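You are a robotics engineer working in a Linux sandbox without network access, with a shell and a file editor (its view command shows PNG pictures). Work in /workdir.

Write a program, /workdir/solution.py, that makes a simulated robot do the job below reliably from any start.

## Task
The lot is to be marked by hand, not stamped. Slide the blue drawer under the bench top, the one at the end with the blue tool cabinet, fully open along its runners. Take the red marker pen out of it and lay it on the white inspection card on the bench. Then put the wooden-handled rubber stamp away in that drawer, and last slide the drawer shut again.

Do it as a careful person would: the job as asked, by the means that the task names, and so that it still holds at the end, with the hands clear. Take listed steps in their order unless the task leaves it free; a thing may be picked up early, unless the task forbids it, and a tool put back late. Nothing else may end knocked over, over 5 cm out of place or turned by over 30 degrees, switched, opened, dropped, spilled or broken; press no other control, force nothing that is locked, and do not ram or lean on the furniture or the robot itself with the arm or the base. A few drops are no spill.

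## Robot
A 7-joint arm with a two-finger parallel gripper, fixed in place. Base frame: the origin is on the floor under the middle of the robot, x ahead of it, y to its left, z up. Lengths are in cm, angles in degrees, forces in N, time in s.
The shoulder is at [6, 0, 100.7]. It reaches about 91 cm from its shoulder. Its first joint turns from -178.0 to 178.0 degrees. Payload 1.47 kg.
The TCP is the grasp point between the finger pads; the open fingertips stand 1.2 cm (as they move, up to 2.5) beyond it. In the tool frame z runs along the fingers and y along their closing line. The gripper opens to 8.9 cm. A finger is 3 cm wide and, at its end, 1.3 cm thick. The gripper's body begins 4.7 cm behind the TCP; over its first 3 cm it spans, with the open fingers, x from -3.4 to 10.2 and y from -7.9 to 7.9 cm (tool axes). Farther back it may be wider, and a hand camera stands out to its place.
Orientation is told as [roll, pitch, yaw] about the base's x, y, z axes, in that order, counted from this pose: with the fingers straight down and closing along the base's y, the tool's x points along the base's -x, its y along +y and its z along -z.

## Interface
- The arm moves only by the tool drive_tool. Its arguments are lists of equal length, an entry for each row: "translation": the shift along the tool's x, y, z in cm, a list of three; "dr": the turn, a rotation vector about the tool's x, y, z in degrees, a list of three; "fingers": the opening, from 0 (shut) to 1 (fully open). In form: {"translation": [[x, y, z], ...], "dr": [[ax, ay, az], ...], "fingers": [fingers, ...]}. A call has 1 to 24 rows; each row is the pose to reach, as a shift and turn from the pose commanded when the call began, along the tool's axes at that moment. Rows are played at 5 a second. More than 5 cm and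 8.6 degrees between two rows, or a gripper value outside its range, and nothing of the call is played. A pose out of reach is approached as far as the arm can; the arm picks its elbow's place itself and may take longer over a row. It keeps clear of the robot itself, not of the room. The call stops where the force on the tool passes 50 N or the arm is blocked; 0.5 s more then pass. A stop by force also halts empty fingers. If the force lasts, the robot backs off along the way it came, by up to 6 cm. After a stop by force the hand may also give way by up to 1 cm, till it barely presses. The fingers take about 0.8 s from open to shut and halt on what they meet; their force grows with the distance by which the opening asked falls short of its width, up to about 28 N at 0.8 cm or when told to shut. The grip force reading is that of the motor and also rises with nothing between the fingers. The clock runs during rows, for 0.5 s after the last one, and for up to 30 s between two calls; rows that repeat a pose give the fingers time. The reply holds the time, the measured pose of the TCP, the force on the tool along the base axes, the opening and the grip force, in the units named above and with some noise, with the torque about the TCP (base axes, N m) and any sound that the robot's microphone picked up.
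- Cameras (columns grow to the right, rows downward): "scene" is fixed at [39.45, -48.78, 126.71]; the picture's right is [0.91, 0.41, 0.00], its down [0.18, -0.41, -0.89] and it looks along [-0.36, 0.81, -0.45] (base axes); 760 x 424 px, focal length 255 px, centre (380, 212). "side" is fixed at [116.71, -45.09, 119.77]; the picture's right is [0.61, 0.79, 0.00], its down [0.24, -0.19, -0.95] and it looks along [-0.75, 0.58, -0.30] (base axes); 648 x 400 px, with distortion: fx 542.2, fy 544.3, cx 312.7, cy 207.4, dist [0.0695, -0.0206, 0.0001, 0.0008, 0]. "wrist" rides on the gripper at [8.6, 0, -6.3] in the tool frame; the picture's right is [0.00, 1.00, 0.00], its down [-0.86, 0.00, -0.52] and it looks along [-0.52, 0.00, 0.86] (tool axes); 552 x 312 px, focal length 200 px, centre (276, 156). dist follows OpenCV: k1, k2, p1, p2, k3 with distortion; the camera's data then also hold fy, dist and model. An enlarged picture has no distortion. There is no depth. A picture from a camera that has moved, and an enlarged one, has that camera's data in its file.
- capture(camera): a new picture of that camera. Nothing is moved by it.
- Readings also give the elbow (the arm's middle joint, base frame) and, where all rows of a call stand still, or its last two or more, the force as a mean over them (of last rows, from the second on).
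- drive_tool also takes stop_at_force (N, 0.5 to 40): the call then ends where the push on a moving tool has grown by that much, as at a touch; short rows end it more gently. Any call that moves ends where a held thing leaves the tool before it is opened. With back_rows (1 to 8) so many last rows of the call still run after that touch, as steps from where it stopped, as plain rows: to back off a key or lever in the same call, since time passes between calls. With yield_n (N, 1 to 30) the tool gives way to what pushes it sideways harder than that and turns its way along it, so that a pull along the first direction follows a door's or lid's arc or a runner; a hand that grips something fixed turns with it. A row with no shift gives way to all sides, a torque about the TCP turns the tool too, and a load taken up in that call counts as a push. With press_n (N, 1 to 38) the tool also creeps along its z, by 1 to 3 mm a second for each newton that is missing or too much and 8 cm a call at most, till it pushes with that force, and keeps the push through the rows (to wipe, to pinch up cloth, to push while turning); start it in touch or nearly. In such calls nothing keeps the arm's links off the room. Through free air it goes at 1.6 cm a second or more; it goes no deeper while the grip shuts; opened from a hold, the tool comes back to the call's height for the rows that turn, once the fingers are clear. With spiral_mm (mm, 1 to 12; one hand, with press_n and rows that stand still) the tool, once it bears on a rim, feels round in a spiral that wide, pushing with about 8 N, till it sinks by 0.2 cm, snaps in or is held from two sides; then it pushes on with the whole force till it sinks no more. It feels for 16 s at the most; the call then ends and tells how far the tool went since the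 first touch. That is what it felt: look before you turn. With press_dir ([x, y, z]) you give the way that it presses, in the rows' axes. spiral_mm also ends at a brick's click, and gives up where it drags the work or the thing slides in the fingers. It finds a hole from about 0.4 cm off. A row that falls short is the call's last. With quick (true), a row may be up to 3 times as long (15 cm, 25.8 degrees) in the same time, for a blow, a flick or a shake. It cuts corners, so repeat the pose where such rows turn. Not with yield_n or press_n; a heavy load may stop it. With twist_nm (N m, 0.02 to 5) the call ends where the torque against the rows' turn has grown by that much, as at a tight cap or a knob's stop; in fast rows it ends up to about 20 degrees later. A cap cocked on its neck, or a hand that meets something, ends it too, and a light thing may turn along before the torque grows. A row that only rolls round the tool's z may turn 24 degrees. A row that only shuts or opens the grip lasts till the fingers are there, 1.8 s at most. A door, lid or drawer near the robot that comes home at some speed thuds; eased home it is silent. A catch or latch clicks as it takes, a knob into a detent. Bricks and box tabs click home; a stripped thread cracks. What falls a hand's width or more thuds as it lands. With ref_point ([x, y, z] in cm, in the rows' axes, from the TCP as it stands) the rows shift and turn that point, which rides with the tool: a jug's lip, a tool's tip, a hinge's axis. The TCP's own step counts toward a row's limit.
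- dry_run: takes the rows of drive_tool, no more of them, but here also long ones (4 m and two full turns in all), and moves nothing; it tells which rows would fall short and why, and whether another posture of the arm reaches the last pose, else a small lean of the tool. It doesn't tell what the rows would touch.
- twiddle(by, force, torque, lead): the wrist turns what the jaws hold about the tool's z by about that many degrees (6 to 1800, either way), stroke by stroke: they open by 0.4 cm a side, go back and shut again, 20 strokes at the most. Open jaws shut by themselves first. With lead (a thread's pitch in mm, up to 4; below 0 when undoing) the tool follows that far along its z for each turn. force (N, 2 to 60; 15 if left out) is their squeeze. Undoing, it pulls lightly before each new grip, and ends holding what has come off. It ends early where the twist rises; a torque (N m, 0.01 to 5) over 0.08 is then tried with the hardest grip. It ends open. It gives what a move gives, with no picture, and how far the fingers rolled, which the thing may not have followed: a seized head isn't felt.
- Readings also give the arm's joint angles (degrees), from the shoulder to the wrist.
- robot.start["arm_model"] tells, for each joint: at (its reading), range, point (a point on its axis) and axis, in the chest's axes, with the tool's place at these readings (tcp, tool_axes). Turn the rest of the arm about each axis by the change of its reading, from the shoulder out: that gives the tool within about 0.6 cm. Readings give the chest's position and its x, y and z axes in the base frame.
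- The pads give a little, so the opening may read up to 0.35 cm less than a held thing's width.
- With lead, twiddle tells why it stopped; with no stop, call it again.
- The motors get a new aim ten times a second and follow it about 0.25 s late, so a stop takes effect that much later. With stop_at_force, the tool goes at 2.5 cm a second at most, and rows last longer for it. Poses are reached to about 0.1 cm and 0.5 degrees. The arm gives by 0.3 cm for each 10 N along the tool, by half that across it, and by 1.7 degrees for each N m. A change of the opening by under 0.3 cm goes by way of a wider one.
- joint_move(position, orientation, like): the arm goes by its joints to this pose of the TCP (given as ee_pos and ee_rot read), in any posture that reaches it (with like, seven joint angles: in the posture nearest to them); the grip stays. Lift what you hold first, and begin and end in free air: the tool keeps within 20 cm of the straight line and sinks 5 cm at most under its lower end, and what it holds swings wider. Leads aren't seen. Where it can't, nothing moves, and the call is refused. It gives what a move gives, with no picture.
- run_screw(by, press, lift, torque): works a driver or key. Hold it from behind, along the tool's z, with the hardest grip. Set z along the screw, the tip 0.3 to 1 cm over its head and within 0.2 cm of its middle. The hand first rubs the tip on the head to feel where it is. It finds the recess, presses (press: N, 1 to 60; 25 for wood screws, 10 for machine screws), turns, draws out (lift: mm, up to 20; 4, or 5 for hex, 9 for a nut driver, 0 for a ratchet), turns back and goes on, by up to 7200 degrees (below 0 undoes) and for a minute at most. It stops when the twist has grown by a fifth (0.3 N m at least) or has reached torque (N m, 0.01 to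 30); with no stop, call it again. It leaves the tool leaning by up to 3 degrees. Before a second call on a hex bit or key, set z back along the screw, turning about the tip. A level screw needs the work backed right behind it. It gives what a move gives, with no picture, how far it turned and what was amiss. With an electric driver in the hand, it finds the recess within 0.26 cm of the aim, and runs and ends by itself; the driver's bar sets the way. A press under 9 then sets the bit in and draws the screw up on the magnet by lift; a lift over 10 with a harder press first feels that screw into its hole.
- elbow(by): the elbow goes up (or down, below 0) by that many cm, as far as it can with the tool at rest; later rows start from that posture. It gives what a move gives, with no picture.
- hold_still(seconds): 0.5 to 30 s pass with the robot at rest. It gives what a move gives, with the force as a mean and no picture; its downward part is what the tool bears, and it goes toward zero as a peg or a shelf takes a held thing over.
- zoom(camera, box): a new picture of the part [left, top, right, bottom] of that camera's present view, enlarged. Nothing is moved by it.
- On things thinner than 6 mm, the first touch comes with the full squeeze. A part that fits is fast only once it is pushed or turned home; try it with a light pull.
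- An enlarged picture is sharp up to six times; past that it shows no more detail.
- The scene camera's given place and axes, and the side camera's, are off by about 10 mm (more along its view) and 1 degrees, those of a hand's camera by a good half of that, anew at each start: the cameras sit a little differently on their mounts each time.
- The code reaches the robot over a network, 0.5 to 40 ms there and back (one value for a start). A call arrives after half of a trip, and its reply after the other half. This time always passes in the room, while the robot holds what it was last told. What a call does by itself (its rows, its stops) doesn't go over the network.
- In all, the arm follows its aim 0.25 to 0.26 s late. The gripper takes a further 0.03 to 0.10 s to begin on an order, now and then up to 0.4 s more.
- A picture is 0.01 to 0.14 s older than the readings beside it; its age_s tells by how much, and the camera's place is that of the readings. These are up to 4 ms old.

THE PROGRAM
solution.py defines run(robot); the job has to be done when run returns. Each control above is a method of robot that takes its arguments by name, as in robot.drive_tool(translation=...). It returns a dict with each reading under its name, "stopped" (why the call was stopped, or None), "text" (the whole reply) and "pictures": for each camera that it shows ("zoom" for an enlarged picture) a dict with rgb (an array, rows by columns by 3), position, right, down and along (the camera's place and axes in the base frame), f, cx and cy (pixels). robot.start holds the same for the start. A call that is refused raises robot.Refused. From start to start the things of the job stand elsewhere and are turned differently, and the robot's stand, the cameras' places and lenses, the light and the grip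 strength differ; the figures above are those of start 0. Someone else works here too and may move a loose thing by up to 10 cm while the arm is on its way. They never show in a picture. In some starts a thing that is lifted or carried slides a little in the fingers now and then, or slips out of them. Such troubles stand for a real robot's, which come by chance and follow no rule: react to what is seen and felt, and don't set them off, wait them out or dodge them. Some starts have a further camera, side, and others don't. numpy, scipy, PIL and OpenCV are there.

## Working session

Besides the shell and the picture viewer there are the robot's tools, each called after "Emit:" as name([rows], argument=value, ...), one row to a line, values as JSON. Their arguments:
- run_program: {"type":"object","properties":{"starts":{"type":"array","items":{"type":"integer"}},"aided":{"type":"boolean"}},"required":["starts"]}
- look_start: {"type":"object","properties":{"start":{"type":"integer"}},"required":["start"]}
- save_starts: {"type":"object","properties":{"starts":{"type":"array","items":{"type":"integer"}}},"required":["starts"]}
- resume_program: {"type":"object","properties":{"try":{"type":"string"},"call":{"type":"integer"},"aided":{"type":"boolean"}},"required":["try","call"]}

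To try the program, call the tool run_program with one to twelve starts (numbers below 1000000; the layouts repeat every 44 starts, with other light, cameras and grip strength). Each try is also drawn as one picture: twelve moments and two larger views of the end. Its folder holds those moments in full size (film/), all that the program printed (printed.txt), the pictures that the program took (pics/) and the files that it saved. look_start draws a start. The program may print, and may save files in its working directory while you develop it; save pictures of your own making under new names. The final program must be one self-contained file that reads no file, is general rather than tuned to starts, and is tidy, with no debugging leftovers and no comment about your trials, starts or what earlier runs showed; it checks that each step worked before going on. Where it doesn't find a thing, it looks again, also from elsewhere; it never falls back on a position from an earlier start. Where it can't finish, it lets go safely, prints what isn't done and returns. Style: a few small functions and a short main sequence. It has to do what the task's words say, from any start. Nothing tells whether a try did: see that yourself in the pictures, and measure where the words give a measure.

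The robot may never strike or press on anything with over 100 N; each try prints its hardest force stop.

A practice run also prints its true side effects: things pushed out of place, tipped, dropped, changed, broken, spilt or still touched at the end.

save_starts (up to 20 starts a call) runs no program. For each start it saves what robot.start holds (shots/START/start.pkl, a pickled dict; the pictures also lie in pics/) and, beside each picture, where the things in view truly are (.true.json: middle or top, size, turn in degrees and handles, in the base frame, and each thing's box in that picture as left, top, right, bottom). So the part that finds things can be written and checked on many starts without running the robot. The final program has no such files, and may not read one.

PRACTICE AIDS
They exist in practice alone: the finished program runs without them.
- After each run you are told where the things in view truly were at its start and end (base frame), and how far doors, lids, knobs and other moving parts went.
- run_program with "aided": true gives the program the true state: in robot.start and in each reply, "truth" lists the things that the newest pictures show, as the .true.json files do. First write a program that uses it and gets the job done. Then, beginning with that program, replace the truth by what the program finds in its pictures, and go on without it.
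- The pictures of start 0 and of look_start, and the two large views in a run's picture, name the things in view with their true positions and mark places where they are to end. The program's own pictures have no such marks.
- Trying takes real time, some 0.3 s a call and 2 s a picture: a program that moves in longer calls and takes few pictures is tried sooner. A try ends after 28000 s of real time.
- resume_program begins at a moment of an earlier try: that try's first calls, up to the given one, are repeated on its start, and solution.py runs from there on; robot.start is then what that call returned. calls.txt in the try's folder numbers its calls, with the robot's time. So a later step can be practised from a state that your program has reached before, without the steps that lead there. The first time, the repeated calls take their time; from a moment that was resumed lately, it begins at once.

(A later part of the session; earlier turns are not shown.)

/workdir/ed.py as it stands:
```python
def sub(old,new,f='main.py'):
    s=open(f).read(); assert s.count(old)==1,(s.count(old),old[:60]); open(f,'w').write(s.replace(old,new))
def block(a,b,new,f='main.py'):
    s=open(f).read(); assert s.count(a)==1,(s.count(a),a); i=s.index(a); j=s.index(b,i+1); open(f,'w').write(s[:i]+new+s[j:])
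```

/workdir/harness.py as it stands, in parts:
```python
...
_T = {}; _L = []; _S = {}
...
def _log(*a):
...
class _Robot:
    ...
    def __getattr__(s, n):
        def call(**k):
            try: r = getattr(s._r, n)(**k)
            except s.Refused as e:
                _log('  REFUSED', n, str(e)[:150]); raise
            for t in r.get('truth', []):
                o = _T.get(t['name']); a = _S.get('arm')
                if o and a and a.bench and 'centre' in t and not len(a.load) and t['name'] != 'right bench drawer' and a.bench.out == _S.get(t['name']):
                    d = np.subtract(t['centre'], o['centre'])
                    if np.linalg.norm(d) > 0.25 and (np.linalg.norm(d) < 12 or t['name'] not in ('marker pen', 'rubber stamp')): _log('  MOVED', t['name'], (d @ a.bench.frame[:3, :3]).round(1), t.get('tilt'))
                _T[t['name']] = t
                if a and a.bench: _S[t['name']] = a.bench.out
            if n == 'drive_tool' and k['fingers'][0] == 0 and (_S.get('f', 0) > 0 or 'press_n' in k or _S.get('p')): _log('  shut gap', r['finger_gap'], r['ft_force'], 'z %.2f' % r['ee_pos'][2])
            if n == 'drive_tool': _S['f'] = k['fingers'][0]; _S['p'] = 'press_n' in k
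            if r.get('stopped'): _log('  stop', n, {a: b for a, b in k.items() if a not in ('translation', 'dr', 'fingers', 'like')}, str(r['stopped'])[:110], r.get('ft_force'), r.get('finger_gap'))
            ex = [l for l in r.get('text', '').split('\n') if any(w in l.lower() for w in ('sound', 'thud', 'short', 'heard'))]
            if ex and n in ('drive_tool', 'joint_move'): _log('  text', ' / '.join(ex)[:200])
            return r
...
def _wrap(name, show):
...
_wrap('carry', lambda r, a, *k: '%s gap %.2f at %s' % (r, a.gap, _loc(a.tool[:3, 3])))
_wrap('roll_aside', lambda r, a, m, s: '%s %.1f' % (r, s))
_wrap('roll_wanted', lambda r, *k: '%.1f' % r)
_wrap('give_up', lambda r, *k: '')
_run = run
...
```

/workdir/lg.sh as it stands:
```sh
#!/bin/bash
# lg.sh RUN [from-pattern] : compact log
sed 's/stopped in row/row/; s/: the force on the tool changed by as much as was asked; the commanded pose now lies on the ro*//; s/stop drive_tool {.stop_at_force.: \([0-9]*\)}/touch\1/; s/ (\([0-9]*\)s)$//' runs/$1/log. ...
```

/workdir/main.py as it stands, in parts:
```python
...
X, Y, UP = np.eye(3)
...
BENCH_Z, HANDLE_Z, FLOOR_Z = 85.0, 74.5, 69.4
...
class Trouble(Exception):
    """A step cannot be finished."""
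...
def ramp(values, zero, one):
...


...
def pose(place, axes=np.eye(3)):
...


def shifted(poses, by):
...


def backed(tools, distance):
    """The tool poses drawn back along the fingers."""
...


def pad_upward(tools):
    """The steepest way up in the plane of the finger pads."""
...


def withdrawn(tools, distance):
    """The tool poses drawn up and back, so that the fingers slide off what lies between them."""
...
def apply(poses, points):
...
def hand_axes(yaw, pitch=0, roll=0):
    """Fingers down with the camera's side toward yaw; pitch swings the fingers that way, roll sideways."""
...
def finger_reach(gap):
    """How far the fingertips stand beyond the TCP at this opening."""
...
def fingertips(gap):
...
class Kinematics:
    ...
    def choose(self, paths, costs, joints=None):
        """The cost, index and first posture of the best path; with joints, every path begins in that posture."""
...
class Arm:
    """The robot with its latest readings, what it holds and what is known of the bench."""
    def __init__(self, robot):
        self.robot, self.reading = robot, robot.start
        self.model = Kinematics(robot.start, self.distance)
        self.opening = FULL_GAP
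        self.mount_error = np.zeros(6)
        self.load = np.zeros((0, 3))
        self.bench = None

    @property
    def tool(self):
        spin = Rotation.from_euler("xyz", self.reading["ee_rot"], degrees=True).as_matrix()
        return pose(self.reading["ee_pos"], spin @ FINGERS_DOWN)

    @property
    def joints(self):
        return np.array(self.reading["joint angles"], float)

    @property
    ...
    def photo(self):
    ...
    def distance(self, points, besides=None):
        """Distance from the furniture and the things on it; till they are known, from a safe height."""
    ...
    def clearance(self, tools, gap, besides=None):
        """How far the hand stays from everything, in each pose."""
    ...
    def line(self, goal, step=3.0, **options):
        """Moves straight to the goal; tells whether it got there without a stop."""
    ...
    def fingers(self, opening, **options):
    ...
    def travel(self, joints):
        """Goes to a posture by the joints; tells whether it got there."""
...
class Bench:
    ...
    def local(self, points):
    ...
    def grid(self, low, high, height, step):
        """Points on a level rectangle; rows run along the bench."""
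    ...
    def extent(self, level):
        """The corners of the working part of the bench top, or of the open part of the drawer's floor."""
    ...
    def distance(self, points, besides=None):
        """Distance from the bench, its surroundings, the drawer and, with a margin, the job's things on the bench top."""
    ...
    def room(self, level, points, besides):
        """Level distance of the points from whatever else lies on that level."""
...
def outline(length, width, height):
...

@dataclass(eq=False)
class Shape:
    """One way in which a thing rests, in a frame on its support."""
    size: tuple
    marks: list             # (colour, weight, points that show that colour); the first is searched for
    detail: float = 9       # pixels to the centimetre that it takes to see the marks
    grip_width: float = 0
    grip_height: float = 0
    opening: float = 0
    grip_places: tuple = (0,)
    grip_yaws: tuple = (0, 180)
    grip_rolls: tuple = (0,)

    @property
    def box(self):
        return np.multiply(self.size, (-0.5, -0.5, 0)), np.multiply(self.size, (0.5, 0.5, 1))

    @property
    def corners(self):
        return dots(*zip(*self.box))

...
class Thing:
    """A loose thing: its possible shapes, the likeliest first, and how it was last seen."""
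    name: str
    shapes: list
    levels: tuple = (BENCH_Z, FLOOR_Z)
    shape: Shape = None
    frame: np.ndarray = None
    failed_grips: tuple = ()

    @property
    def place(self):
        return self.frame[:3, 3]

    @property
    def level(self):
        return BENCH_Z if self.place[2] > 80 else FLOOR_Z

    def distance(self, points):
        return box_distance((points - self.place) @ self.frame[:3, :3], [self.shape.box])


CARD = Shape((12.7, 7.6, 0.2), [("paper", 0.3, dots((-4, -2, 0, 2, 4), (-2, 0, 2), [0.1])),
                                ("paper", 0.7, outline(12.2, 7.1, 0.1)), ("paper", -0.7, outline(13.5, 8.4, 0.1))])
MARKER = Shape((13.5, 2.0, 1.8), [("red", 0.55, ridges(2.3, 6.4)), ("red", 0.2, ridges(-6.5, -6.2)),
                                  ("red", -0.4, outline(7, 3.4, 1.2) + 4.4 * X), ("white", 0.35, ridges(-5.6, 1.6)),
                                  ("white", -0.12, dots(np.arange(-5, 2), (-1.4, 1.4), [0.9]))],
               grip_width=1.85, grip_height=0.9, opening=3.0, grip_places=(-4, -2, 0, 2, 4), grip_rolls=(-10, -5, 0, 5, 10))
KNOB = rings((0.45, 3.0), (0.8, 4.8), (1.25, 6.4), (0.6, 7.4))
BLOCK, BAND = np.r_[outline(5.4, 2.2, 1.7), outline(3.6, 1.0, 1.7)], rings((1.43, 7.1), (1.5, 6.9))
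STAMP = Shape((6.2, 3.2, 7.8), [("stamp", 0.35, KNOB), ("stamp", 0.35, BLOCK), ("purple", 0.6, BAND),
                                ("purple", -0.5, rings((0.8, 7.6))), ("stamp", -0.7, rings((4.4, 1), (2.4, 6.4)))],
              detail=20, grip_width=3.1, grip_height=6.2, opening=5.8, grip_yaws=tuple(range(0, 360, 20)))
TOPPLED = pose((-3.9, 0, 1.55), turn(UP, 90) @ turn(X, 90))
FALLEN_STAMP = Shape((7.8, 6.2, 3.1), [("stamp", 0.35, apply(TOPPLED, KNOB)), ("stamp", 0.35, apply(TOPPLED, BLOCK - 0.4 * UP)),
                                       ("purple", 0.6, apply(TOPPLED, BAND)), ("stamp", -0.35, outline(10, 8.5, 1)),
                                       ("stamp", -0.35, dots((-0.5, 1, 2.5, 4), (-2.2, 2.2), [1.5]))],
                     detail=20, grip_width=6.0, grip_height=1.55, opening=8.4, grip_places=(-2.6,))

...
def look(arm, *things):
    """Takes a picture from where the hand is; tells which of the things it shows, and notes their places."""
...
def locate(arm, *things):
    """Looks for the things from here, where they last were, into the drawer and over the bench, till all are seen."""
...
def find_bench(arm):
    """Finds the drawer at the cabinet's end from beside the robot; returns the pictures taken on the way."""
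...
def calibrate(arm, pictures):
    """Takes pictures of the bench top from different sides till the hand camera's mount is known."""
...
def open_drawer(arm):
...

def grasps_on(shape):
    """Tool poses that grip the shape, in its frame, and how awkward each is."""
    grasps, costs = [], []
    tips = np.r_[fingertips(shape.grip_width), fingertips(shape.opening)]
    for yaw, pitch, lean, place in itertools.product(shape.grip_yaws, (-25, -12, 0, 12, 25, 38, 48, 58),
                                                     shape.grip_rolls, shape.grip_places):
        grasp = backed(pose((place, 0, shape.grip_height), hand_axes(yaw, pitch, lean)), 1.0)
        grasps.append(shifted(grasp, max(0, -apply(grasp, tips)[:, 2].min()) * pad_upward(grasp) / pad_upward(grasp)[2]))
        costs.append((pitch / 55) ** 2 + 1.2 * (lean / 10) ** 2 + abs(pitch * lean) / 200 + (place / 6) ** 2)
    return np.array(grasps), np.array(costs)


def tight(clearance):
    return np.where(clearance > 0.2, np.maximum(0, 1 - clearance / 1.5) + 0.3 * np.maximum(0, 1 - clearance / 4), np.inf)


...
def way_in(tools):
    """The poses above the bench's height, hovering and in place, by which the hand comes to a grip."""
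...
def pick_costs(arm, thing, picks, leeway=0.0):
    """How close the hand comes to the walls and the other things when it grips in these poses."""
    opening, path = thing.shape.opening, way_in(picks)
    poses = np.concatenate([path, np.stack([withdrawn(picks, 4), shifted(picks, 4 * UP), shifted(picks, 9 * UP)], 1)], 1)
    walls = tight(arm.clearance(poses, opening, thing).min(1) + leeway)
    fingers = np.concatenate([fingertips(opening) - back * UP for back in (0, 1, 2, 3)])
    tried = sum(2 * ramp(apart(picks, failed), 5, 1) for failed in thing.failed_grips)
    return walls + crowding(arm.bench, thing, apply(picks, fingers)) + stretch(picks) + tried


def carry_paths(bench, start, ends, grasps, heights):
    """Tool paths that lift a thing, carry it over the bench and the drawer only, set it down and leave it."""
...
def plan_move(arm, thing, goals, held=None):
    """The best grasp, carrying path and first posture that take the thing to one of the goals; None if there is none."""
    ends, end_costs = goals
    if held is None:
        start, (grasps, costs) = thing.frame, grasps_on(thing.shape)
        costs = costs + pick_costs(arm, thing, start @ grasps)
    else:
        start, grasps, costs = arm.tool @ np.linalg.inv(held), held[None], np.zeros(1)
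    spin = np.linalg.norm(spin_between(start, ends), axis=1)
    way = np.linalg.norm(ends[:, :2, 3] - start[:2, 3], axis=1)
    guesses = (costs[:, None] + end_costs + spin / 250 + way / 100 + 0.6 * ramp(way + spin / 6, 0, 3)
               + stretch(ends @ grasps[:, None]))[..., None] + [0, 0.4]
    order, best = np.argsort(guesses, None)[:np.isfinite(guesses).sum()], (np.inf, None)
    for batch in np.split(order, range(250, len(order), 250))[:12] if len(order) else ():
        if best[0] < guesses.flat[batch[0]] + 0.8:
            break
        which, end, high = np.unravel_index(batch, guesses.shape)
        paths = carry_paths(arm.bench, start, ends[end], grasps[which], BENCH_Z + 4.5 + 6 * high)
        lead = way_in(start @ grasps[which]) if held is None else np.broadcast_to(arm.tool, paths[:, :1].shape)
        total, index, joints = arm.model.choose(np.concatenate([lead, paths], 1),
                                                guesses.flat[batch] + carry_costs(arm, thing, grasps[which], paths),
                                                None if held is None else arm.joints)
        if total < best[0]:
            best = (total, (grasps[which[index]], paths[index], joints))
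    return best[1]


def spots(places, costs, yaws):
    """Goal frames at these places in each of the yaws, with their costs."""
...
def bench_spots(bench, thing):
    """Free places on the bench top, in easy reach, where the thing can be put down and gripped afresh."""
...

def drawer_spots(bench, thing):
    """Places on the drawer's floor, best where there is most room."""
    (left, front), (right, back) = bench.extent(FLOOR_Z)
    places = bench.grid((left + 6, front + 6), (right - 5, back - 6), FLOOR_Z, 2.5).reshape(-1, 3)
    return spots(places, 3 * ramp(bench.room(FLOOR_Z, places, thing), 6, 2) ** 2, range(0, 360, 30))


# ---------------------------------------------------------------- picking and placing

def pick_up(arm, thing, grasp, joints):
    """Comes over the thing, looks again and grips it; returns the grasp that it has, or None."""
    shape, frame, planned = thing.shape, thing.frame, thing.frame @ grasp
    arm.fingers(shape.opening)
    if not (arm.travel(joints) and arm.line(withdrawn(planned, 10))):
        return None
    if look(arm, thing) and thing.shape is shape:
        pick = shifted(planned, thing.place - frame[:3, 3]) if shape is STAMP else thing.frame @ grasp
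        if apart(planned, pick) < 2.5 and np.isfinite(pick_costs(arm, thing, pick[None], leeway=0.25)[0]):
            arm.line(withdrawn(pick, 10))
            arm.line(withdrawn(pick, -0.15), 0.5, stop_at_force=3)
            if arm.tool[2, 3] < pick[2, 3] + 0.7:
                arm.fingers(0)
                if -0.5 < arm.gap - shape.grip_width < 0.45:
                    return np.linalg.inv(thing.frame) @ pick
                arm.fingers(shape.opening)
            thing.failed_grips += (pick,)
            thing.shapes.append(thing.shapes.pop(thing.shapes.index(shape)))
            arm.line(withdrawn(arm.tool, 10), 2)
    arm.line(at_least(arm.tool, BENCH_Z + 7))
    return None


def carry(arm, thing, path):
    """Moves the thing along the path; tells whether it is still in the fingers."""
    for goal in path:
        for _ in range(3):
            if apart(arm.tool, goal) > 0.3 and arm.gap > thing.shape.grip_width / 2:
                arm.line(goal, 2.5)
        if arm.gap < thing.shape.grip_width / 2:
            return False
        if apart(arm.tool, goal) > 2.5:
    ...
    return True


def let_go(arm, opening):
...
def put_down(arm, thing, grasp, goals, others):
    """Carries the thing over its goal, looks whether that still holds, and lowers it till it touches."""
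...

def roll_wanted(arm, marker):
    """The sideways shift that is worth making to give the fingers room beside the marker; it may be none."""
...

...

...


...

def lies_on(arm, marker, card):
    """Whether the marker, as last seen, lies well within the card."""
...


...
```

```bash
cd /workdir && ls runs | tail -30; for r in runs/016*; do echo == $r; ./lg.sh $(basename $r) 'slide_drawer' | grep -v 'brass bush' | head -40; done
```

```text
011_start3
011_start4
011_start5
011_start6
012_start10
012_start12
012_start16
012_start17
012_start20
012_start24
012_start27
012_start29
012_start33
012_start4
012_start7
012_start9
013_start7
014_start10
014_start27
014_start32
014_start34
014_start39
014_start4
014_start42
014_start7
015_start27
016_start0
016_start10
016_start27
016_start42
== runs/016_start0
   43 slide_drawer done
   43   see#4 marker f200 0.00   
   47   see#5 marker f200 0.76  [-12.1 -29.3  69.4] yaw 5 err [-0.08  0.17] -0 tilt 0
   47   see#6 marker f369 0.92  [-12.1 -29.4  69.4] yaw 4 err [-0.07  0.1 ] -1 tilt 0
   47 roll_wanted 2.7
   47   shut gap 0.0 [-0.3, 0.4, 0.0] z 99.45
   60   see#7 marker f200 0.98  [-12.1 -29.4  69.4] yaw 4 err [-0.11  0.17] -1 tilt 0
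   60   touch2 row 22 [0.8, 0.2, -0.2] 0.0
   65   shut gap 0.0 [-1.0, 0.2, 5.8] z 73.68
   66   MOVED marker pen [-0.1  1.8  0.1] 102
   66   shut gap 0.0 [-1.3, 1.0, 6.4] z 73.43
   75 roll_aside True 2.7
   75   see#8 marker f200 1.01  [-12.2 -27.8  69.4] yaw 5 err [0.02 0.04] 1 tilt 108
   75 roll_wanted 3.9
   87   see#9 marker f200 0.93  [-12.1 -27.8  69.4] yaw 4 err [0.1  0.03] 0 tilt 108
   87   touch2 row 21 [0.1, 0.2, -0.4] 0.0
   92   shut gap 0.0 [-2.4, -0.9, 4.7] z 73.66
   93   MOVED marker pen [-0.1  2.9 -0.2] 131
   93   MOVED pen [-0.  1.  0.] 0
   93   MOVED masking tape [-0.  1.  0.] 0
   93   shut gap 0.0 [-0.6, -4.8, 6.6] z 73.45
   98   MOVED marker pen [ 0.3 -3.1  0.2] 39
   99   stop drive_tool {} row 2: the force on the tool passed its limit at 50 N (the readings are from after the stop); the c [1.5, 1.3, -0.8] 0.0
  102 roll_aside True 3.9
  102   see#10 marker f200 0.95  [-11.9 -27.9  69.4] yaw 4 err [-0.    0.11] 0 tilt 36
  102 roll_wanted 1.5
  115   see#11 marker f200 0.95  [-11.8 -27.9  69.4] yaw 4 err [0.07 0.1 ] -0 tilt 36
  115   touch2 row 21 [-0.8, 0.2, -0.1] 0.0
  121   shut gap 0.0 [-3.6, 0.6, 8.1] z 73.53
  122   MOVED marker pen [-0.1  1.9 -0.1] 144
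  122   shut gap 0.0 [0.3, 1.0, 5.7] z 73.42
  129 roll_aside True 1.5
  129   see#12 marker f200 0.99  [-11.9 -26.3  69.4] yaw 5 err [ 0.07 -0.14] -0 tilt 144
  129 roll_wanted 0.0
  129 plan_move marker  grasp [-2.   0.   2.5] tilt 0 -> [-20.6   8.   85.1] carry z 90
  147   MOVED ruler [-0.   1.1  0. ] 0
  147   see#13 marker f200 0.95  [-12.1 -26.4  69.4] yaw 6 err [-0.13 -0.32] 0 tilt 144
  148   touch3 row 8 [-0.6, 0.5, 1.5] 2.99
  153 pick_up False gap 2.99
  153   see#14 marker f200 0.96  [-12.  -26.4  69.4] yaw 5 err [-0.06 -0.27] -0 tilt 144
== runs/016_start10
   43 slide_drawer done
   43   see#4 marker f200 0.00   
   48   see#5 marker f200 0.83  [ -7.3 -29.3  69.4] yaw 174 err [ 0.03 -0.07] -0 tilt 0
   48   see#6 marker f365 0.96  [ -7.3 -29.3  69.4] yaw 173 err [ 0.02 -0.05] -1 tilt 0
   48 roll_wanted -2.7
   48   shut gap 0.0 [0.1, -0.4, -0.2] z 99.41
   61   see#7 marker f200 1.01  [ -7.2 -29.3  69.4] yaw 174 err [ 0.09 -0.04] 0 tilt 0
   61   touch2 row 22 [-0.1, -0.3, 0.7] 0.0
   66   shut gap 0.0 [1.2, 1.1, 5.1] z 73.69
   67   MOVED marker pen [0.2 1.6 0. ] 106
   67   shut gap 0.0 [1.4, 1.7, 6.0] z 73.21
   71   MOVED marker pen [-0.3 -3.1  0.1] 91
   76 roll_aside True -2.7
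   76   see#8 marker f200 0.96  [ -7.2 -30.6  69.4] yaw 178 err [0.03 0.13] 1 tilt 90
   76   see#9 marker f302 1.01  [ -7.2 -30.6  69.4] yaw 178 err [0.03 0.16] 1 tilt 90
   76 roll_wanted -3.9
   88   see#10 marker f200 1.02  [ -7.2 -30.8  69.4] yaw 179 err [-0.02 -0.  ] 3 tilt 90
   88   touch2 row 21 [0.4, 0.9, 0.6] 0.0
   93   shut gap 0.0 [0.3, -0.1, 4.3] z 73.36
   94   MOVED marker pen [0.  0.8 0. ] 44
   94   shut gap 0.0 [1.6, 0.2, 3.4] z 73.22
  101 roll_aside True -3.9
  101   see#11 marker f200 0.98  [ -7.3 -30.2  69.4] yaw 178 err [0.04 0.01] 1 tilt 54
  101 roll_wanted -3.3
  114   see#12 marker f200 0.99  [ -7.3 -30.1  69.4] yaw 177 err [0.04 0.1 ] -0 tilt 54
  114   touch2 row 22 [-0.6, -0.2, 0.4] 0.0
  119   shut gap 0.0 [0.1, 1.8, 4.8] z 73.42
  120   MOVED marker pen [ 0.1  1.2 -0.2] 24
  120   shut gap 0.0 [0.3, -0.1, 3.5] z 73.20
  127 roll_aside True -3.3
  127   see#13 marker f200 0.97  [ -7.2 -29.   69.4] yaw 176 err [0.05 0.06] -1 tilt 18
  127 roll_wanted -2.1
  140   see#14 marker f200 1.02  [ -7.2 -29.1  69.4] yaw 177 err [-0.02 -0.07] -0 tilt 18
  140   touch2 row 21 [0.1, 1.2, 0.6] 0.0
  146   shut gap 0.0 [0.5, 2.2, 5.7] z 73.64
  146   MOVED marker pen [0.2 1.9 0. ] 151
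  146   shut gap 0.0 [0.8, 1.1, 5.4] z 73.24
  155 roll_aside True -2.1
  155   see#15 marker f200 0.97  [ -7.  -27.1  69.4] yaw 174 err [0.06 0.21] -1 tilt 145
  155 roll_wanted 0.0
== runs/016_start27
   44 slide_drawer done
   44   see#4 marker f200 0.00   
   48   see#5 marker f200 0.83  [ -4.8 -29.1  69.4] yaw 178 err [0.14 0.06] -0 tilt 0
   48   see#6 marker f349 0.93  [ -4.8 -29.3  69.4] yaw 179 err [ 0.1  -0.09] 1 tilt 0
   48 roll_wanted -3.9
   48   shut gap 0.0 [-0.6, 0.0, -0.7] z 99.44
   61   see#7 marker f200 1.04  [ -4.9 -29.3  69.4] yaw 180 err [ 0.06 -0.13] 1 tilt 0
   61   touch2 row 21 [-1.2, 1.3, 0.8] 0.0
   66   shut gap 0.0 [1.1, 0.5, 5.0] z 73.60
   67   MOVED marker pen [ 0.   2.1 -0.1] 143
   67   shut gap 0.0 [0.3, 0.4, 4.4] z 73.17
   77 roll_aside True -3.9
   77   see#8 marker f200 1.03  [ -4.9 -27.   69.4] yaw 178 err [0.17 0.03] 1 tilt 145
   77 roll_wanted -1.5
   89   see#9 marker f200 1.07  [ -4.9 -27.1  69.4] yaw 177 err [ 0.16 -0.06] 1 tilt 145
   89   touch2 row 22 [-0.3, 0.5, -0.1] 0.0
   94   shut gap 0.0 [0.0, 0.1, 2.8] z 73.55
   96   MOVED marker pen [0.2 1.5 0.2] 113
   96   shut gap 0.0 [0.7, 0.5, 3.9] z 73.46
  104 roll_aside True -1.5
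  104   see#10 marker f200 1.02  [ -4.9 -25.4  69.4] yaw 177 err [0.04 0.07] 1 tilt 108
  104 roll_wanted 0.0
  104 plan_move marker  grasp [ 2.4 -0.   2.9] tilt 25 -> [-2.4 18.9 85.1] carry z 90
  114   see#11 marker f200 0.99  [ -4.9 -25.3  69.4] yaw 176 err [0.05 0.17] 1 tilt 108
  115   touch3 row 21 [-0.6, 0.7, 1.3] 2.99
  120   shut gap 1.77 [-1.4, -0.4, 2.7] z 72.32
  122 pick_up True gap 1.77
  122 plan_move marker held grasp [2.4 0.  2.9] tilt 25 -> [-2.4 18.9 85.1] carry z 90
  130 carry True gap 1.77 at [-3.9 16.8 92.5]
  130   see#12 card f200 0.51  [-2.2 18.8 85. ] yaw 63 err [0.28 0.02] 0 tilt 0
  130   see#13 stamp f200 0.00   
  130 plan_move marker held grasp [2.4 0.  2.9] tilt 25 -> [-2.2 18.8 85.1] carry z 90
  134 carry True gap 1.77 at [-3.8 17.  90.5]
  134   touch3 row 8 [-0.4, 0.1, 0.2] 1.77
  139   see#14 marker f200 1.00  [-2.  18.6 85. ] yaw -132 err [-0.03 -0.11] -0 tilt 108
  139   see#15 card f200 0.75  [-2.4 18.8 85. ] yaw 64 err [0.08 0.05] 1 tilt 0
  139   see#16 stamp f200 0.13 FALLEN [ 1.2 -5.4 69.4] yaw 153 err [ 17.92 -46.5 ] 3 tilt 0
  142   MOVED washer [-3.3 -1.1  0. ] 0
  142   MOVED washer [3.3 1.1 0. ] 0
  142   see#17 stamp f200 0.64  [-16.8  41.   85. ] yaw 153 err [-0.1  -0.08] 4 tilt 0
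== runs/016_start42
   52 slide_drawer done
   52   see#4 marker f200 0.00   
   56   see#5 marker f200 0.78  [-12.1 -29.9  69.4] yaw 5 err [-0.14  0.19] -0 tilt 0
   56   see#6 marker f361 0.93  [-12.1 -29.9  69.4] yaw 5 err [-0.13  0.23] 0 tilt 0
   56 roll_wanted 0.0
   56 plan_move None
   56 give_up 
```

```bash
cd /workdir && cat lk.py probe.py; python3 lk.py 016_start0:5 016_start42:5 016_start10:5 016_start27:5; grep -n . runs/016_start0/calls.txt | sed -n 20,50p | cut -c1-140
```

```text
# python3 lk.py RUN:i RUN:j ...  -> v/a.png (picture | maps), re-evaluated with main.py
import sys,pickle,types,time
exec(open('main.py').read())
from mont import mont
np.set_printoptions(precision=2,suppress=True,linewidth=170)
TH={'card':lambda:Thing('card',[CARD],(BENCH_Z,)),'marker':lambda:Thing('marker',[MARKER]),'stamp':lambda:Thing('stamp',[STAMP,FALLEN_STAMP])}
_c={}
def get(run,i):
    if run not in _c: _c[run]=pickle.load(open(f'runs/{run}/looks.pkl','rb'))
    return _c[run][i]
def setup(L):
    b=Bench(L['bench'][:3,3],L['bench'][:3,1]); b.out=L['out']; b.wood=L['wood']; b.clutter=dict(L['clutter'])
    return types.SimpleNamespace(tool=L['tool'],gap=L['gap'],load=L['load'],bench=b)
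if __name__=='__main__':
    ims=[];lab=[]
    for a in sys.argv[1:]:
        run,ii=a.split(':')
        for i in ii.split(','):
            L=get(run,int(i)); arm=setup(L); p=L['picture']; m=colour_maps(p,arm); s,sh,f=best_match(p,m,arm.bench,TH[L['name']]())
            ch={'card':('paper','clutter','red'),'marker':('white','clutter','red'),'stamp':('purple','stamp','clutter')}[L['name']]
            v=np.uint8(255*np.nan_to_num(np.dstack([m[c]*(.35 if c=='clutter' else .8) for c in ch]),nan=.3)); im=p['rgb'][...,::-1].copy()
            if f is not None:
                for c,w,P in sh.marks:
                    for u in project(p,apply(f,P)): cv2.circle(v,tuple(np.int32(u.round())),1,(0,0,255) if w<0 else (255,255,255),-1)
            e=(f[:3,3]-L['truth']['centre'])[:2] if f is not None and L['truth'] else ''
            ims+=[im,v]; lab+=[f'{run} #{i} {L["name"]}',f'{s:.2f} {e} {"FALLEN" if sh is FALLEN_STAMP else ""}']
    mont(ims,4,'v/a.png',.8,lab)

import pickle
np.set_printoptions(precision=2, suppress=True, linewidth=200)
def run(robot):
    arm = Arm(robot)
    pickle.dump(robot.start, open('state.pkl','wb'))
    for c in ('scene', 'side'):
        try: robot.zoom(camera=c, box=(lambda u: [u[0]-90, u[1]-55, u[0]+90, u[1]+55])(project(robot.capture(camera=c)['pictures'][c], backed(arm.tool,20)[:3,3]).tolist()))
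        except Exception as e: print(c, e)
20:20 40.9 s drive_tool
21:21 42.2 s drive_tool
22:22 43.3 s drive_tool
23:23 43.3 s capture
24:24 44.9 s joint_move
25:25 46.8 s joint_move
26:26 46.9 s capture
27:27 47.1 s zoom
28:28 56.7 s drive_tool
29:29 58.2 s joint_move
30:30 59.5 s drive_tool
31:31 59.5 s capture
32:32 64.8 s drive_tool
33:33 65.7 s drive_tool
34:34 69.4 s drive_tool
35:35 71.3 s drive_tool
36:36 73.1 s drive_tool
37:37 74.6 s drive_tool
38:38 74.6 s capture
39:39 84.4 s drive_tool
40:40 85.7 s joint_move
41:41 87.0 s drive_tool
42:42 87.0 s capture
43:43 92.2 s drive_tool
44:44 93.1 s drive_tool
45:45 97.7 s drive_tool
46:46 99.4 s drive_tool
47:47 100.3 s drive_tool
48:48 102.3 s drive_tool
49:49 102.3 s capture
50:50 112.9 s drive_tool
```

View /workdir/v/a.png

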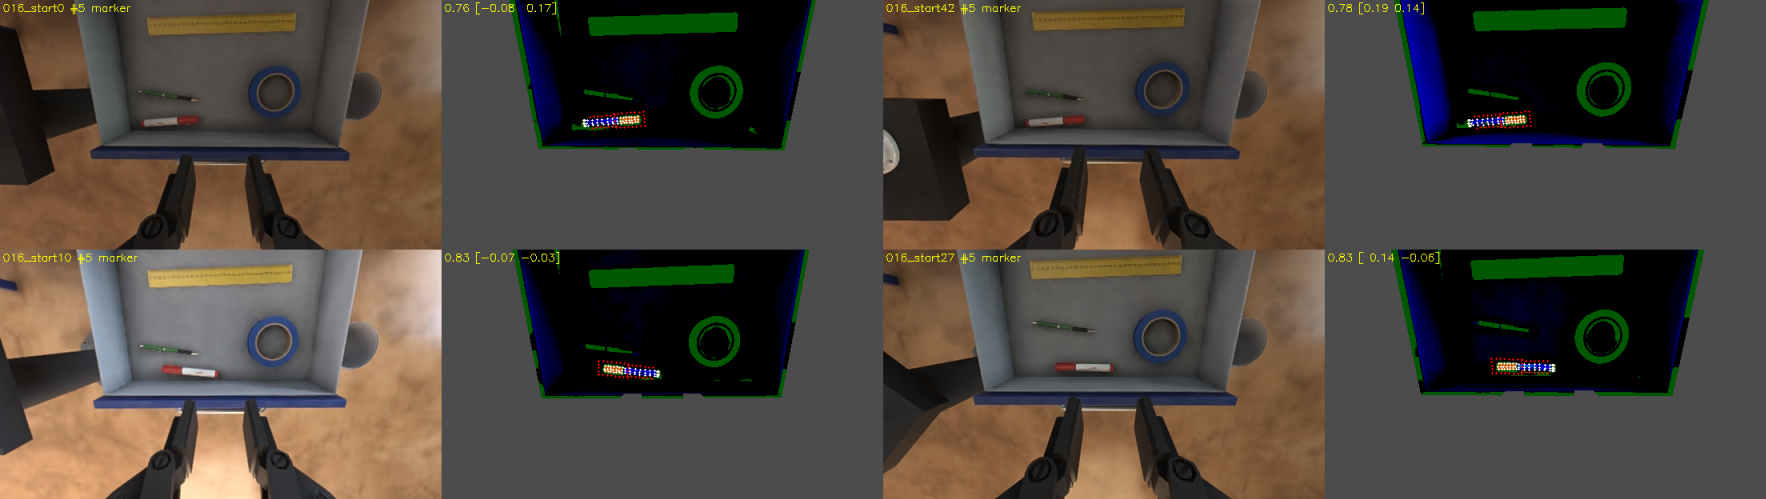

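```bash
cd /workdir && cp main.py main_roll.py && sed -i "s/if o and a and a.bench and 'centre' in t/if o and a and a.bench and t['name'] not in ('brass bush', 'washer') and 'centre' in t/" harness.py && cat > probe2.py <<'EOF'

def _tr(arm, tag):
    arm.photo(); t=_T['marker pen']; _log('   ', tag, arm.bench.local(np.array(t['centre'])).round(2), 'tilt', t['tilt'], 'gap', arm.gap, arm.reading['ft_force'], 'grip', arm.reading['grip_force'])
def _run(robot):
    arm = Arm(robot)
    card, marker, stamp = Thing("card", [CARD], (BENCH_Z,)), Thing("marker", [MARKER]), Thing("stamp", [STAMP, FALLEN_STAMP])
    calibrate(arm, find_bench(arm))
    arm.bench.things = [marker, stamp]
    open_drawer(arm); b=arm.bench
    locate(arm, marker)
    for lean, place, squeeze, dy in TRIALS:
        side = np.sign(marker.frame[:3,1] @ b.inward)
        opening=2.3
        paths=[]
        for yaw in (0,180):
            for s in (1,-1):
                g = backed(pose((place,0,0.87), hand_axes(yaw,0,s*lean)), finger_reach(opening)-0.6)
                g = shifted(g, max(0,-apply(g,fingertips(opening))[:,2].min())*pad_upward(g)/pad_upward(g)[2])
                p = marker.frame@g
                if p[:3,2]@b.inward<0: paths.append(way_in(p))
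        paths=np.array(paths)
        _,i,j = arm.model.choose(paths, np.zeros(len(paths)))
        _log('TRIAL', lean, place, squeeze, i, 'clear %.2f' % arm.clearance(paths[i or 0,2], opening, marker))
        if j is None: continue
        arm.fingers(opening); arm.travel(j); p=paths[i,2]; arm.line(paths[i,1]); f=marker.frame
        look(arm, marker); p = marker.frame@np.linalg.inv(f)@p
        arm.line(withdrawn(p,10)); arm.line(withdrawn(p,-0.4),0.5,stop_at_force=2)
        _log('   short by %.2f' % ((p-arm.tool)[:3,3]@p[:3,2])); _tr(arm,'down')
        arm.fingers(squeeze); _tr(arm,'pinched')
        low=arm.tool
        arm.line(shifted(low,2.5*UP),0.5,stop_at_force=5); _tr(arm,'lifted')
        arm.line(shifted(low,2.5*UP+dy),1.0); _tr(arm,'moved')
        arm.line(shifted(low,-0.5*UP+dy),0.3,stop_at_force=2); _tr(arm,'lowered')
        let_go(arm,opening+0.4); look(arm,marker); _tr(arm,'left')
TRIALS=[(30,-2,1.3,0),(34,-2,1.3,0),(30,-2,0,0),(27,-1,1.3,0),(30,0,1.45,0),(30,3.5,1.4,0)]
EOF
cat main.py harness.py probe2.py > solution.py
```

```text
(no output)
```

Emit:
run_program(starts=[27], aided=true)

```text
start 27: the program ran to its end; ended at 106 s after 66 calls; force stops 0; side effects: none; picture: runs/017_start27/film.png
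truly, at the start (base frame, cm): right bench drawer middle [87.3, -0.3, 72.6], slid to 0.0 (shut 0.0, open 38.0); inspection card middle [84.5, 0.4, 85.1], turned -162.0 degrees; rubber stamp middle [90.2, 26.3, 88.9], turned -75.0 degrees
truly, at the end (base frame, cm): right bench drawer middle [60.5, -27.2, 72.6], slid to 38.0 (shut 0.0, open 38.0); inspection card middle [84.5, 0.4, 85.1], turned -162.0 degrees; rubber stamp middle [90.2, 26.3, 88.9], turned -75.0 degrees; bench drawer right top [65.1, -22.6, 69.4], turned -45.0 degrees; microfibre cloth middle [115.5, 3.6, 85.3]; brass bush middle [104.6, 26.7, 86.6], turned -45.0 degrees; brass bush middle [109.4, 23.6, 86.6], turned -45.0 degrees; brass bush middle [101.5, 31.5, 86.6], turned -45.0 degrees
truly, parts that move: right bench drawer slides from 0 (shut) to 380 (open) mm: 0 at the start, 0 to 380 on the way, 380 at the end; parts scale tare button slides from 0 (shut) to 2 (open) mm: -0 at the start, -0 to -0 on the way, -0 at the end
  return _methods._mean(a, axis=axis, dtype=dtype,
  ret = um.true_divide(
 run
    try: _run(_Robot(robot))
         ~~~~^^^^^^^^^^^^^^^
  File "solution.py", line 1247, in _run
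    locate(arm, marker)
    ~~~~~~^^^^^^^^^^^^^
  File "solution.py", line 729, in locate
    raise Trouble(f"I cannot find the {missing.pop().name}")
<run_path>.Trouble: I cannot find the marker
```

```bash
cd /workdir && sed -i 's/    open_drawer(arm); b=arm.bench/    locate(arm, card); open_drawer(arm); b=arm.bench/' probe2.py && cat main.py harness.py probe2.py > solution.py
```

```text
(no output)
```

Emit:
run_program(starts=[27], aided=true)

```text
start 27: the program ran to its end; ended at 184 s after 148 calls; force stops 0; side effects: none; picture: runs/018_start27/film.png
truly, at the start (base frame, cm): right bench drawer middle [87.3, -0.3, 72.6], slid to 0.0 (shut 0.0, open 38.0); inspection card middle [84.5, 0.4, 85.1], turned -162.0 degrees; rubber stamp middle [90.2, 26.3, 88.9], turned -75.0 degrees
truly, at the end (base frame, cm): right bench drawer middle [60.5, -27.2, 72.6], slid to 38.0 (shut 0.0, open 38.0); marker pen middle [53.0, -35.1, 70.3], turned 141.0 degrees; inspection card middle [84.5, 0.4, 85.1], turned -162.0 degrees; rubber stamp middle [90.2, 26.3, 88.9], turned -75.0 degrees; bench drawer right top [65.1, -22.6, 69.4], turned -45.0 degrees; pen middle [52.2, -22.5, 69.9], turned -53.0 degrees; masking tape middle [65.8, -38.9, 70.6], turned -45.0 degrees; ruler middle [67.2, -20.5, 69.5], turned -43.0 degrees; insulating tape middle [64.3, -4.9, 70.3], turned -45.0 degrees
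truly, parts that move: right bench drawer slides from 0 (shut) to 380 (open) mm: 0 at the start, 0 to 380 on the way, 380 at the end
```

```bash
cd /workdir && ./lg.sh 018_start27 slide_drawer | grep -v 'see#'
```

```text
   46 slide_drawer done
   50 TRIAL 30 -2 1.3 0 clear 0.76
   58   touch2 row 21 [0.1, -0.1, 0.7] 2.37
   63    short by -0.18
   63     down [ -4.97 -29.28  70.3 ] tilt 0 gap 2.37 [0.1, -0.1, 0.7] grip 0.0
   65     pinched [ -4.83 -29.14  70.3 ] tilt 0 gap 1.5 [0.0, 0.7, 2.6] grip 2.8
   65   MOVED marker pen [0.  0.  2.5] 0
   66     lifted [ -4.83 -29.14  72.8 ] tilt 0 gap 1.42 [-0.9, -0.4, 0.8] grip 3.2
   67     moved [ -4.83 -29.    72.9 ] tilt 0 gap 1.42 [-0.3, 0.3, -0.4] grip 3.5
   67   MOVED marker pen [ 0.1 -0.1 -2.6] 0
   67   touch2 row 11 [-0.1, -0.2, 0.4] 1.42
   70     lowered [ -4.69 -29.14  70.3 ] tilt 0 gap 1.42 [-0.1, -0.2, 0.4] grip 3.8
   74     left [ -4.83 -29.14  70.3 ] tilt 0 gap 2.72 [0.7, 1.0, 0.2] grip 0.1
   74 TRIAL 34 -2 1.3 0 clear 1.36
   79   MOVED marker pen [ 5.2  0.9 -0.1] 53
   79   touch2 row 21 [-0.8, 0.5, -0.3] 2.29
   84    short by 0.60
   84     down [  0.33 -28.22  70.2 ] tilt 53 gap 2.29 [-0.8, 0.5, -0.3] grip 0.1
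   84   MOVED marker pen [ 0.1 -0.5  0.1] 18
   85     pinched [  0.4  -28.72  70.3 ] tilt 18 gap 1.31 [0.4, 0.5, 0.2] grip 0.1
   87     lifted [  0.4  -28.72  70.3 ] tilt 18 gap 1.31 [0.2, -0.2, -0.1] grip 0.1
   88     moved [  0.4  -28.72  70.3 ] tilt 18 gap 1.31 [0.4, -0.3, 0.3] grip 0.1
   90     lowered [  0.4  -28.72  70.3 ] tilt 24 gap 1.31 [-0.1, -0.1, -0.6] grip 0.0
   95     left [  0.33 -28.51  70.2 ] tilt 36 gap 2.75 [-0.2, -0.7, 1.1] grip 0.2
   95 TRIAL 30 -2 0 1 clear 1.55
  108    short by -0.34
  108     down [  0.33 -28.51  70.2 ] tilt 36 gap 2.3 [-1.0, 0.1, -0.1] grip 0.0
  108   shut gap 1.49 [-0.1, -0.6, 0.8] z 72.63
  110     pinched [  0.4  -28.72  70.3 ] tilt 25 gap 1.49 [-0.1, -0.6, 0.8] grip 28.4
  110   MOVED marker pen [0.  0.  2.4] 25
  111     lifted [  0.4  -28.72  72.7 ] tilt 25 gap 1.49 [-0.2, -1.1, -0.4] grip 28.2
  112     moved [  0.26 -28.72  72.7 ] tilt 25 gap 1.49 [0.4, 0.3, 0.3] grip 27.0
  112   MOVED marker pen [ 0.2  0.1 -2.4] 25
  112   touch2 row 10 [0.5, -0.3, 0.3] 1.49
  115     lowered [  0.47 -28.65  70.3 ] tilt 25 gap 1.49 [0.5, -0.3, 0.3] grip 27.7
  120     left [  0.47 -28.79  70.3 ] tilt 18 gap 2.74 [0.7, -0.2, 0.3] grip 0.1
  120 TRIAL 27 -1 1.3 1 clear 0.91
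  124   touch2 row 21 [-0.4, -0.8, 0.8] 2.33
  129    short by -0.18
  129     down [  0.47 -28.79  70.3 ] tilt 18 gap 2.33 [-0.4, -0.8, 0.8] grip 0.0
  130     pinched [  0.47 -28.65  70.3 ] tilt 16 gap 1.55 [-0.3, 0.1, 1.4] grip 5.0
  130   MOVED marker pen [0.  0.  2.4] 16
  132     lifted [  0.47 -28.65  72.7 ] tilt 16 gap 1.55 [0.1, 0.1, 0.1] grip 4.9
  133     moved [  0.54 -28.58  72.8 ] tilt 16 gap 1.55 [0.3, 0.4, -0.9] grip 5.3
  133   MOVED marker pen [-0.1 -0.1 -2.5] 16
  133   touch2 row 11 [-0.2, 0.4, 0.6] 1.55
  136     lowered [  0.4  -28.72  70.3 ] tilt 16 gap 1.55 [-0.2, 0.4, 0.6] grip 5.1
  140     left [  0.4  -28.72  70.3 ] tilt 18 gap 2.71 [-0.5, 0.7, 0.3] grip 0.1
  140 TRIAL 30 0 1.45 1 clear 1.27
  147   touch2 row 21 [-0.4, -0.4, 0.7] 2.31
  152    short by -0.24
  152     down [  0.4  -28.72  70.3 ] tilt 18 gap 2.31 [-0.4, -0.4, 0.7] grip 0.0
  154     pinched [  0.47 -28.65  70.3 ] tilt 19 gap 1.5 [0.3, 1.1, 1.8] grip 1.3
  155     lifted [  0.26 -28.72  70.3 ] tilt 18 gap 1.39 [0.2, 0.2, 0.2] grip 0.0
  156     moved [  0.26 -28.72  70.3 ] tilt 18 gap 1.39 [-0.5, 0.3, -0.2] grip 0.2
  156   touch2 row 10 [0.0, 0.6, 0.9] 1.39
  159     lowered [  0.26 -28.72  70.3 ] tilt 16 gap 1.39 [0.0, 0.6, 0.9] grip 0.0
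  163     left [  0.26 -28.72  70.3 ] tilt 18 gap 2.73 [-0.5, -0.4, -0.4] grip 0.0
  163 TRIAL 30 3.5 1.4 1 clear 0.94
  168   touch2 row 21 [-0.4, -0.4, 0.9] 2.31
  173    short by -0.29
  173     down [  0.26 -28.72  70.3 ] tilt 18 gap 2.31 [-0.4, -0.4, 0.9] grip 0.1
  174     pinched [  0.26 -28.86  70.3 ] tilt 14 gap 1.89 [0.7, 0.2, 0.9] grip 12.9
  174   MOVED marker pen [0.  0.  2.5] 14
  176     lifted [  0.26 -28.86  72.8 ] tilt 14 gap 1.89 [-0.8, 0.0, -0.7] grip 13.6
  176     moved [  0.33 -28.79  72.8 ] tilt 14 gap 1.89 [-0.1, 0.2, -0.4] grip 13.4
  176   MOVED marker pen [ 0.   0.  -2.5] 14
  176   touch2 row 11 [1.5, 0.8, 0.2] 1.89
  179     lowered [  0.33 -28.79  70.3 ] tilt 14 gap 1.89 [1.5, 0.8, 0.2] grip 14.2
  184     left [  0.26 -28.72  70.3 ] tilt 18 gap 2.7 [0.2, 0.2, -0.5] grip 0.0
```

```bash
cd /workdir
cat > e.py <<'EOF'
from ed import *
block('@dataclass(eq=False)\nclass Shape', '    @property\n    def box', '''@dataclass
class Grip:
    """A way to grip a thing: how wide it is there, how high, how far to open, and the places and turns of the hand."""
    width: float
    height: float
    opening: float
    places: tuple = (0,)
    yaws: tuple = (0, 180)
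    leans: tuple = (0,)


@dataclass(eq=False)
class Shape:
    """One way in which a thing rests, in a frame on its support."""
    size: tuple
    marks: list             # (colour, weight, points that show that colour); the first is searched for
    detail: float = 9       # pixels to the centimetre that it takes to see the marks
    grip: Grip = None

''')
sub('''    """A loose thing: its possible shapes, the likeliest first, and how it was last seen."""''','''    """A loose thing: its possible shapes, the likeliest first, how it was last seen and how it is being gripped."""''')
sub('''    failed_grips: tuple = ()
''','''    grip: Grip = None
    failed_grips: tuple = ()
''')
sub('''               grip_width=1.85, grip_height=0.9, opening=3.0, grip_places=(-4, -2, 0, 2, 4), grip_rolls=(-10, -5, 0, 5, 10))
''','''               grip=Grip(1.85, 0.9, 3.0, places=(-4, -2, 0, 2, 4), leans=(-10, -5, 0, 5, 10)))
PINCH = Grip(1.7, 0.9, 2.3, places=(-3, -1.5, 0, 4), leans=(-31, -27, -22, -16, 16, 22, 27, 31))
''')
sub("detail=20, grip_width=3.1, grip_height=6.2, opening=5.8, grip_yaws=tuple(range(0, 360, 20)))","detail=20, grip=Grip(3.1, 6.2, 5.8, yaws=tuple(range(0, 360, 20))))")
sub("detail=20, grip_width=6.0, grip_height=1.55, opening=8.4, grip_places=(-2.6,))","detail=20, grip=Grip(6.0, 1.55, 8.4, places=(-2.6,)))")
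block('def grasps_on(shape):','def tight(','''def grasps_on(grip):
    """Tool poses for the grip, in the thing's frame, and how awkward each is."""
    grasps, costs = [], []
    tips = np.r_[fingertips(grip.width), fingertips(grip.opening)]
    for yaw, pitch, lean, place in itertools.product(grip.yaws, (-25, -12, 0, 12, 25, 38, 48, 58), grip.leans, grip.places):
        grasp = backed(pose((place, 0, grip.height), hand_axes(yaw, pitch, lean)), 1.0)
        grasps.append(shifted(grasp, max(0, -apply(grasp, tips)[:, 2].min()) * pad_upward(grasp) / pad_upward(grasp)[2]))
        costs.append((pitch / 55) ** 2 + 1.2 * (lean / max(*grip.leans, 1)) ** 2 + abs(pitch * lean) / 200 + (place / 6) ** 2)
    return np.array(grasps), np.array(costs)


''')
s=open('main.py').read()
s=s.replace('thing.shape.opening','thing.grip.opening').replace('thing.shape.grip_width','thing.grip.width').replace('grasps_on(thing.shape)','grasps_on(thing.grip)')
s=s.replace('arm.fingers(shape.opening)','arm.fingers(thing.grip.opening)').replace('arm.gap - shape.grip_width','arm.gap - thing.grip.width')
open('main.py','w').write(s)
sub("        paths = carry_paths(arm.bench, start, ends[end], grasps[which], BENCH_Z + 4.5 + 6 * high)",
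    "        heights = np.maximum(thing.level, ends[end, 2, 3]) + 4.5 + 6 * high\n        paths = carry_paths(arm.bench, start, ends[end], grasps[which], heights)")
sub("arm.line(withdrawn(pick, -0.15), 0.5, stop_at_force=3)","arm.line(withdrawn(pick, -0.35), 0.5, stop_at_force=2)")
block('def drawer_spots(','# ---------------------------------------------------------------- picking and placing','''def drawer_spots(bench, thing):
    """Places on the drawer's floor, best where the thing has most room from the walls and the other things."""
    (left, front), (right, back) = bench.extent(FLOOR_Z)
    places = bench.grid((left + 6, front + 6), (right - 5, back - 6), FLOOR_Z, 2.5).reshape(-1, 3)
    frames, _ = spots(places, np.zeros(len(places)), range(0, 360, 30))
    rim = apply(frames, outline(*thing.shape.size[:2], 8))
    return frames, 3 * ramp(np.minimum(bench.room(FLOOR_Z, rim, thing), bench.distance(rim, thing) - 2.5).min(1), 4, 0) ** 2


''')
block('def roll_wanted(','def lies_on(','''def move(arm, thing, grip, goals, others):
    """Makes one attempt to take the thing to one of the goals with this grip; tells whether there was a way."""
    thing.grip = grip
    plan = plan_move(arm, thing, goals())
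    if plan is not None:
        grasp = pick_up(arm, thing, plan[0], plan[2])
        if grasp is not None:
            put_down(arm, thing, grasp, goals, others)
    return plan is not None


def cramped(arm, thing):
    """Whether a wall or another thing leaves too little room for the thing's usual grip."""
    thing.grip = thing.shape.grip
    grasps, costs = grasps_on(thing.grip)
    return (costs + pick_costs(arm, thing, thing.frame @ grasps)).min() > 2.6


def bring(arm, thing, goals, is_there, others):
    """Picks and places the thing till it is seen to lie where it belongs.

    If no one grip does it, the thing goes by way of the bench top. A marker that lies cramped in the drawer
    is first pinched with the hand leaning away from the wall, and set down where the drawer has room.
    """
    def all_goals():
        return tuple(np.concatenate(part) for part in zip(goals(), bench_spots(arm.bench, thing)))

    for _ in range(14):
        locate(arm, thing)
        if is_there():
            return
        ways = [(thing.shape.grip, all_goals, others)]
        if thing.shape is MARKER and thing.level == FLOOR_Z:
            ways.insert(0 if cramped(arm, thing) else 1, (PINCH, lambda: drawer_spots(arm.bench, thing), []))
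        if not any(move(arm, thing, *way) for way in ways):
            raise Trouble(f"the {thing.name} is out of reach")
    raise Trouble(f"the {thing.name} does not stay in its place")


''')
sub("_wrap('roll_aside', lambda r, a, m, s: '%s %.1f' % (r, s))\n_wrap('roll_wanted', lambda r, *k: '%.1f' % r)\n",
    "_wrap('cramped', lambda r, a, t: '%s %.2f' % (r, (lambda g, c: (c + pick_costs(a, t, t.frame @ g)).min())(*grasps_on(t.grip))))\n",'harness.py')
EOF
python3 e.py && grep -n 'grip_\|\.opening' main.py | head -40; cat main.py harness.py > solution.py
```

```text
242:        self.opening = FULL_GAP
287:                                                 fingers=[self.opening / FULL_GAP] * len(shares), **options)
292:        self.opening = opening
312:            free = self.clearance(self.model.forward(way)[0], self.opening)
345:        _, _, joints = self.model.choose(tools[:, None], np.where(self.clearance(tools, self.opening) > 4, costs, np.inf))
887:    tips = np.r_[fingertips(grip.width), fingertips(grip.opening)]
918:    opening, path = thing.grip.opening, way_in(picks)
942:    return tight(np.minimum(arm.clearance(tools, thing.grip.opening, thing).min(1),
1011:    arm.fingers(thing.grip.opening)
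1023:                arm.fingers(thing.grip.opening)
1067:    let_go(arm, thing.grip.opening)
1121:    if arm.opening == 0:
```

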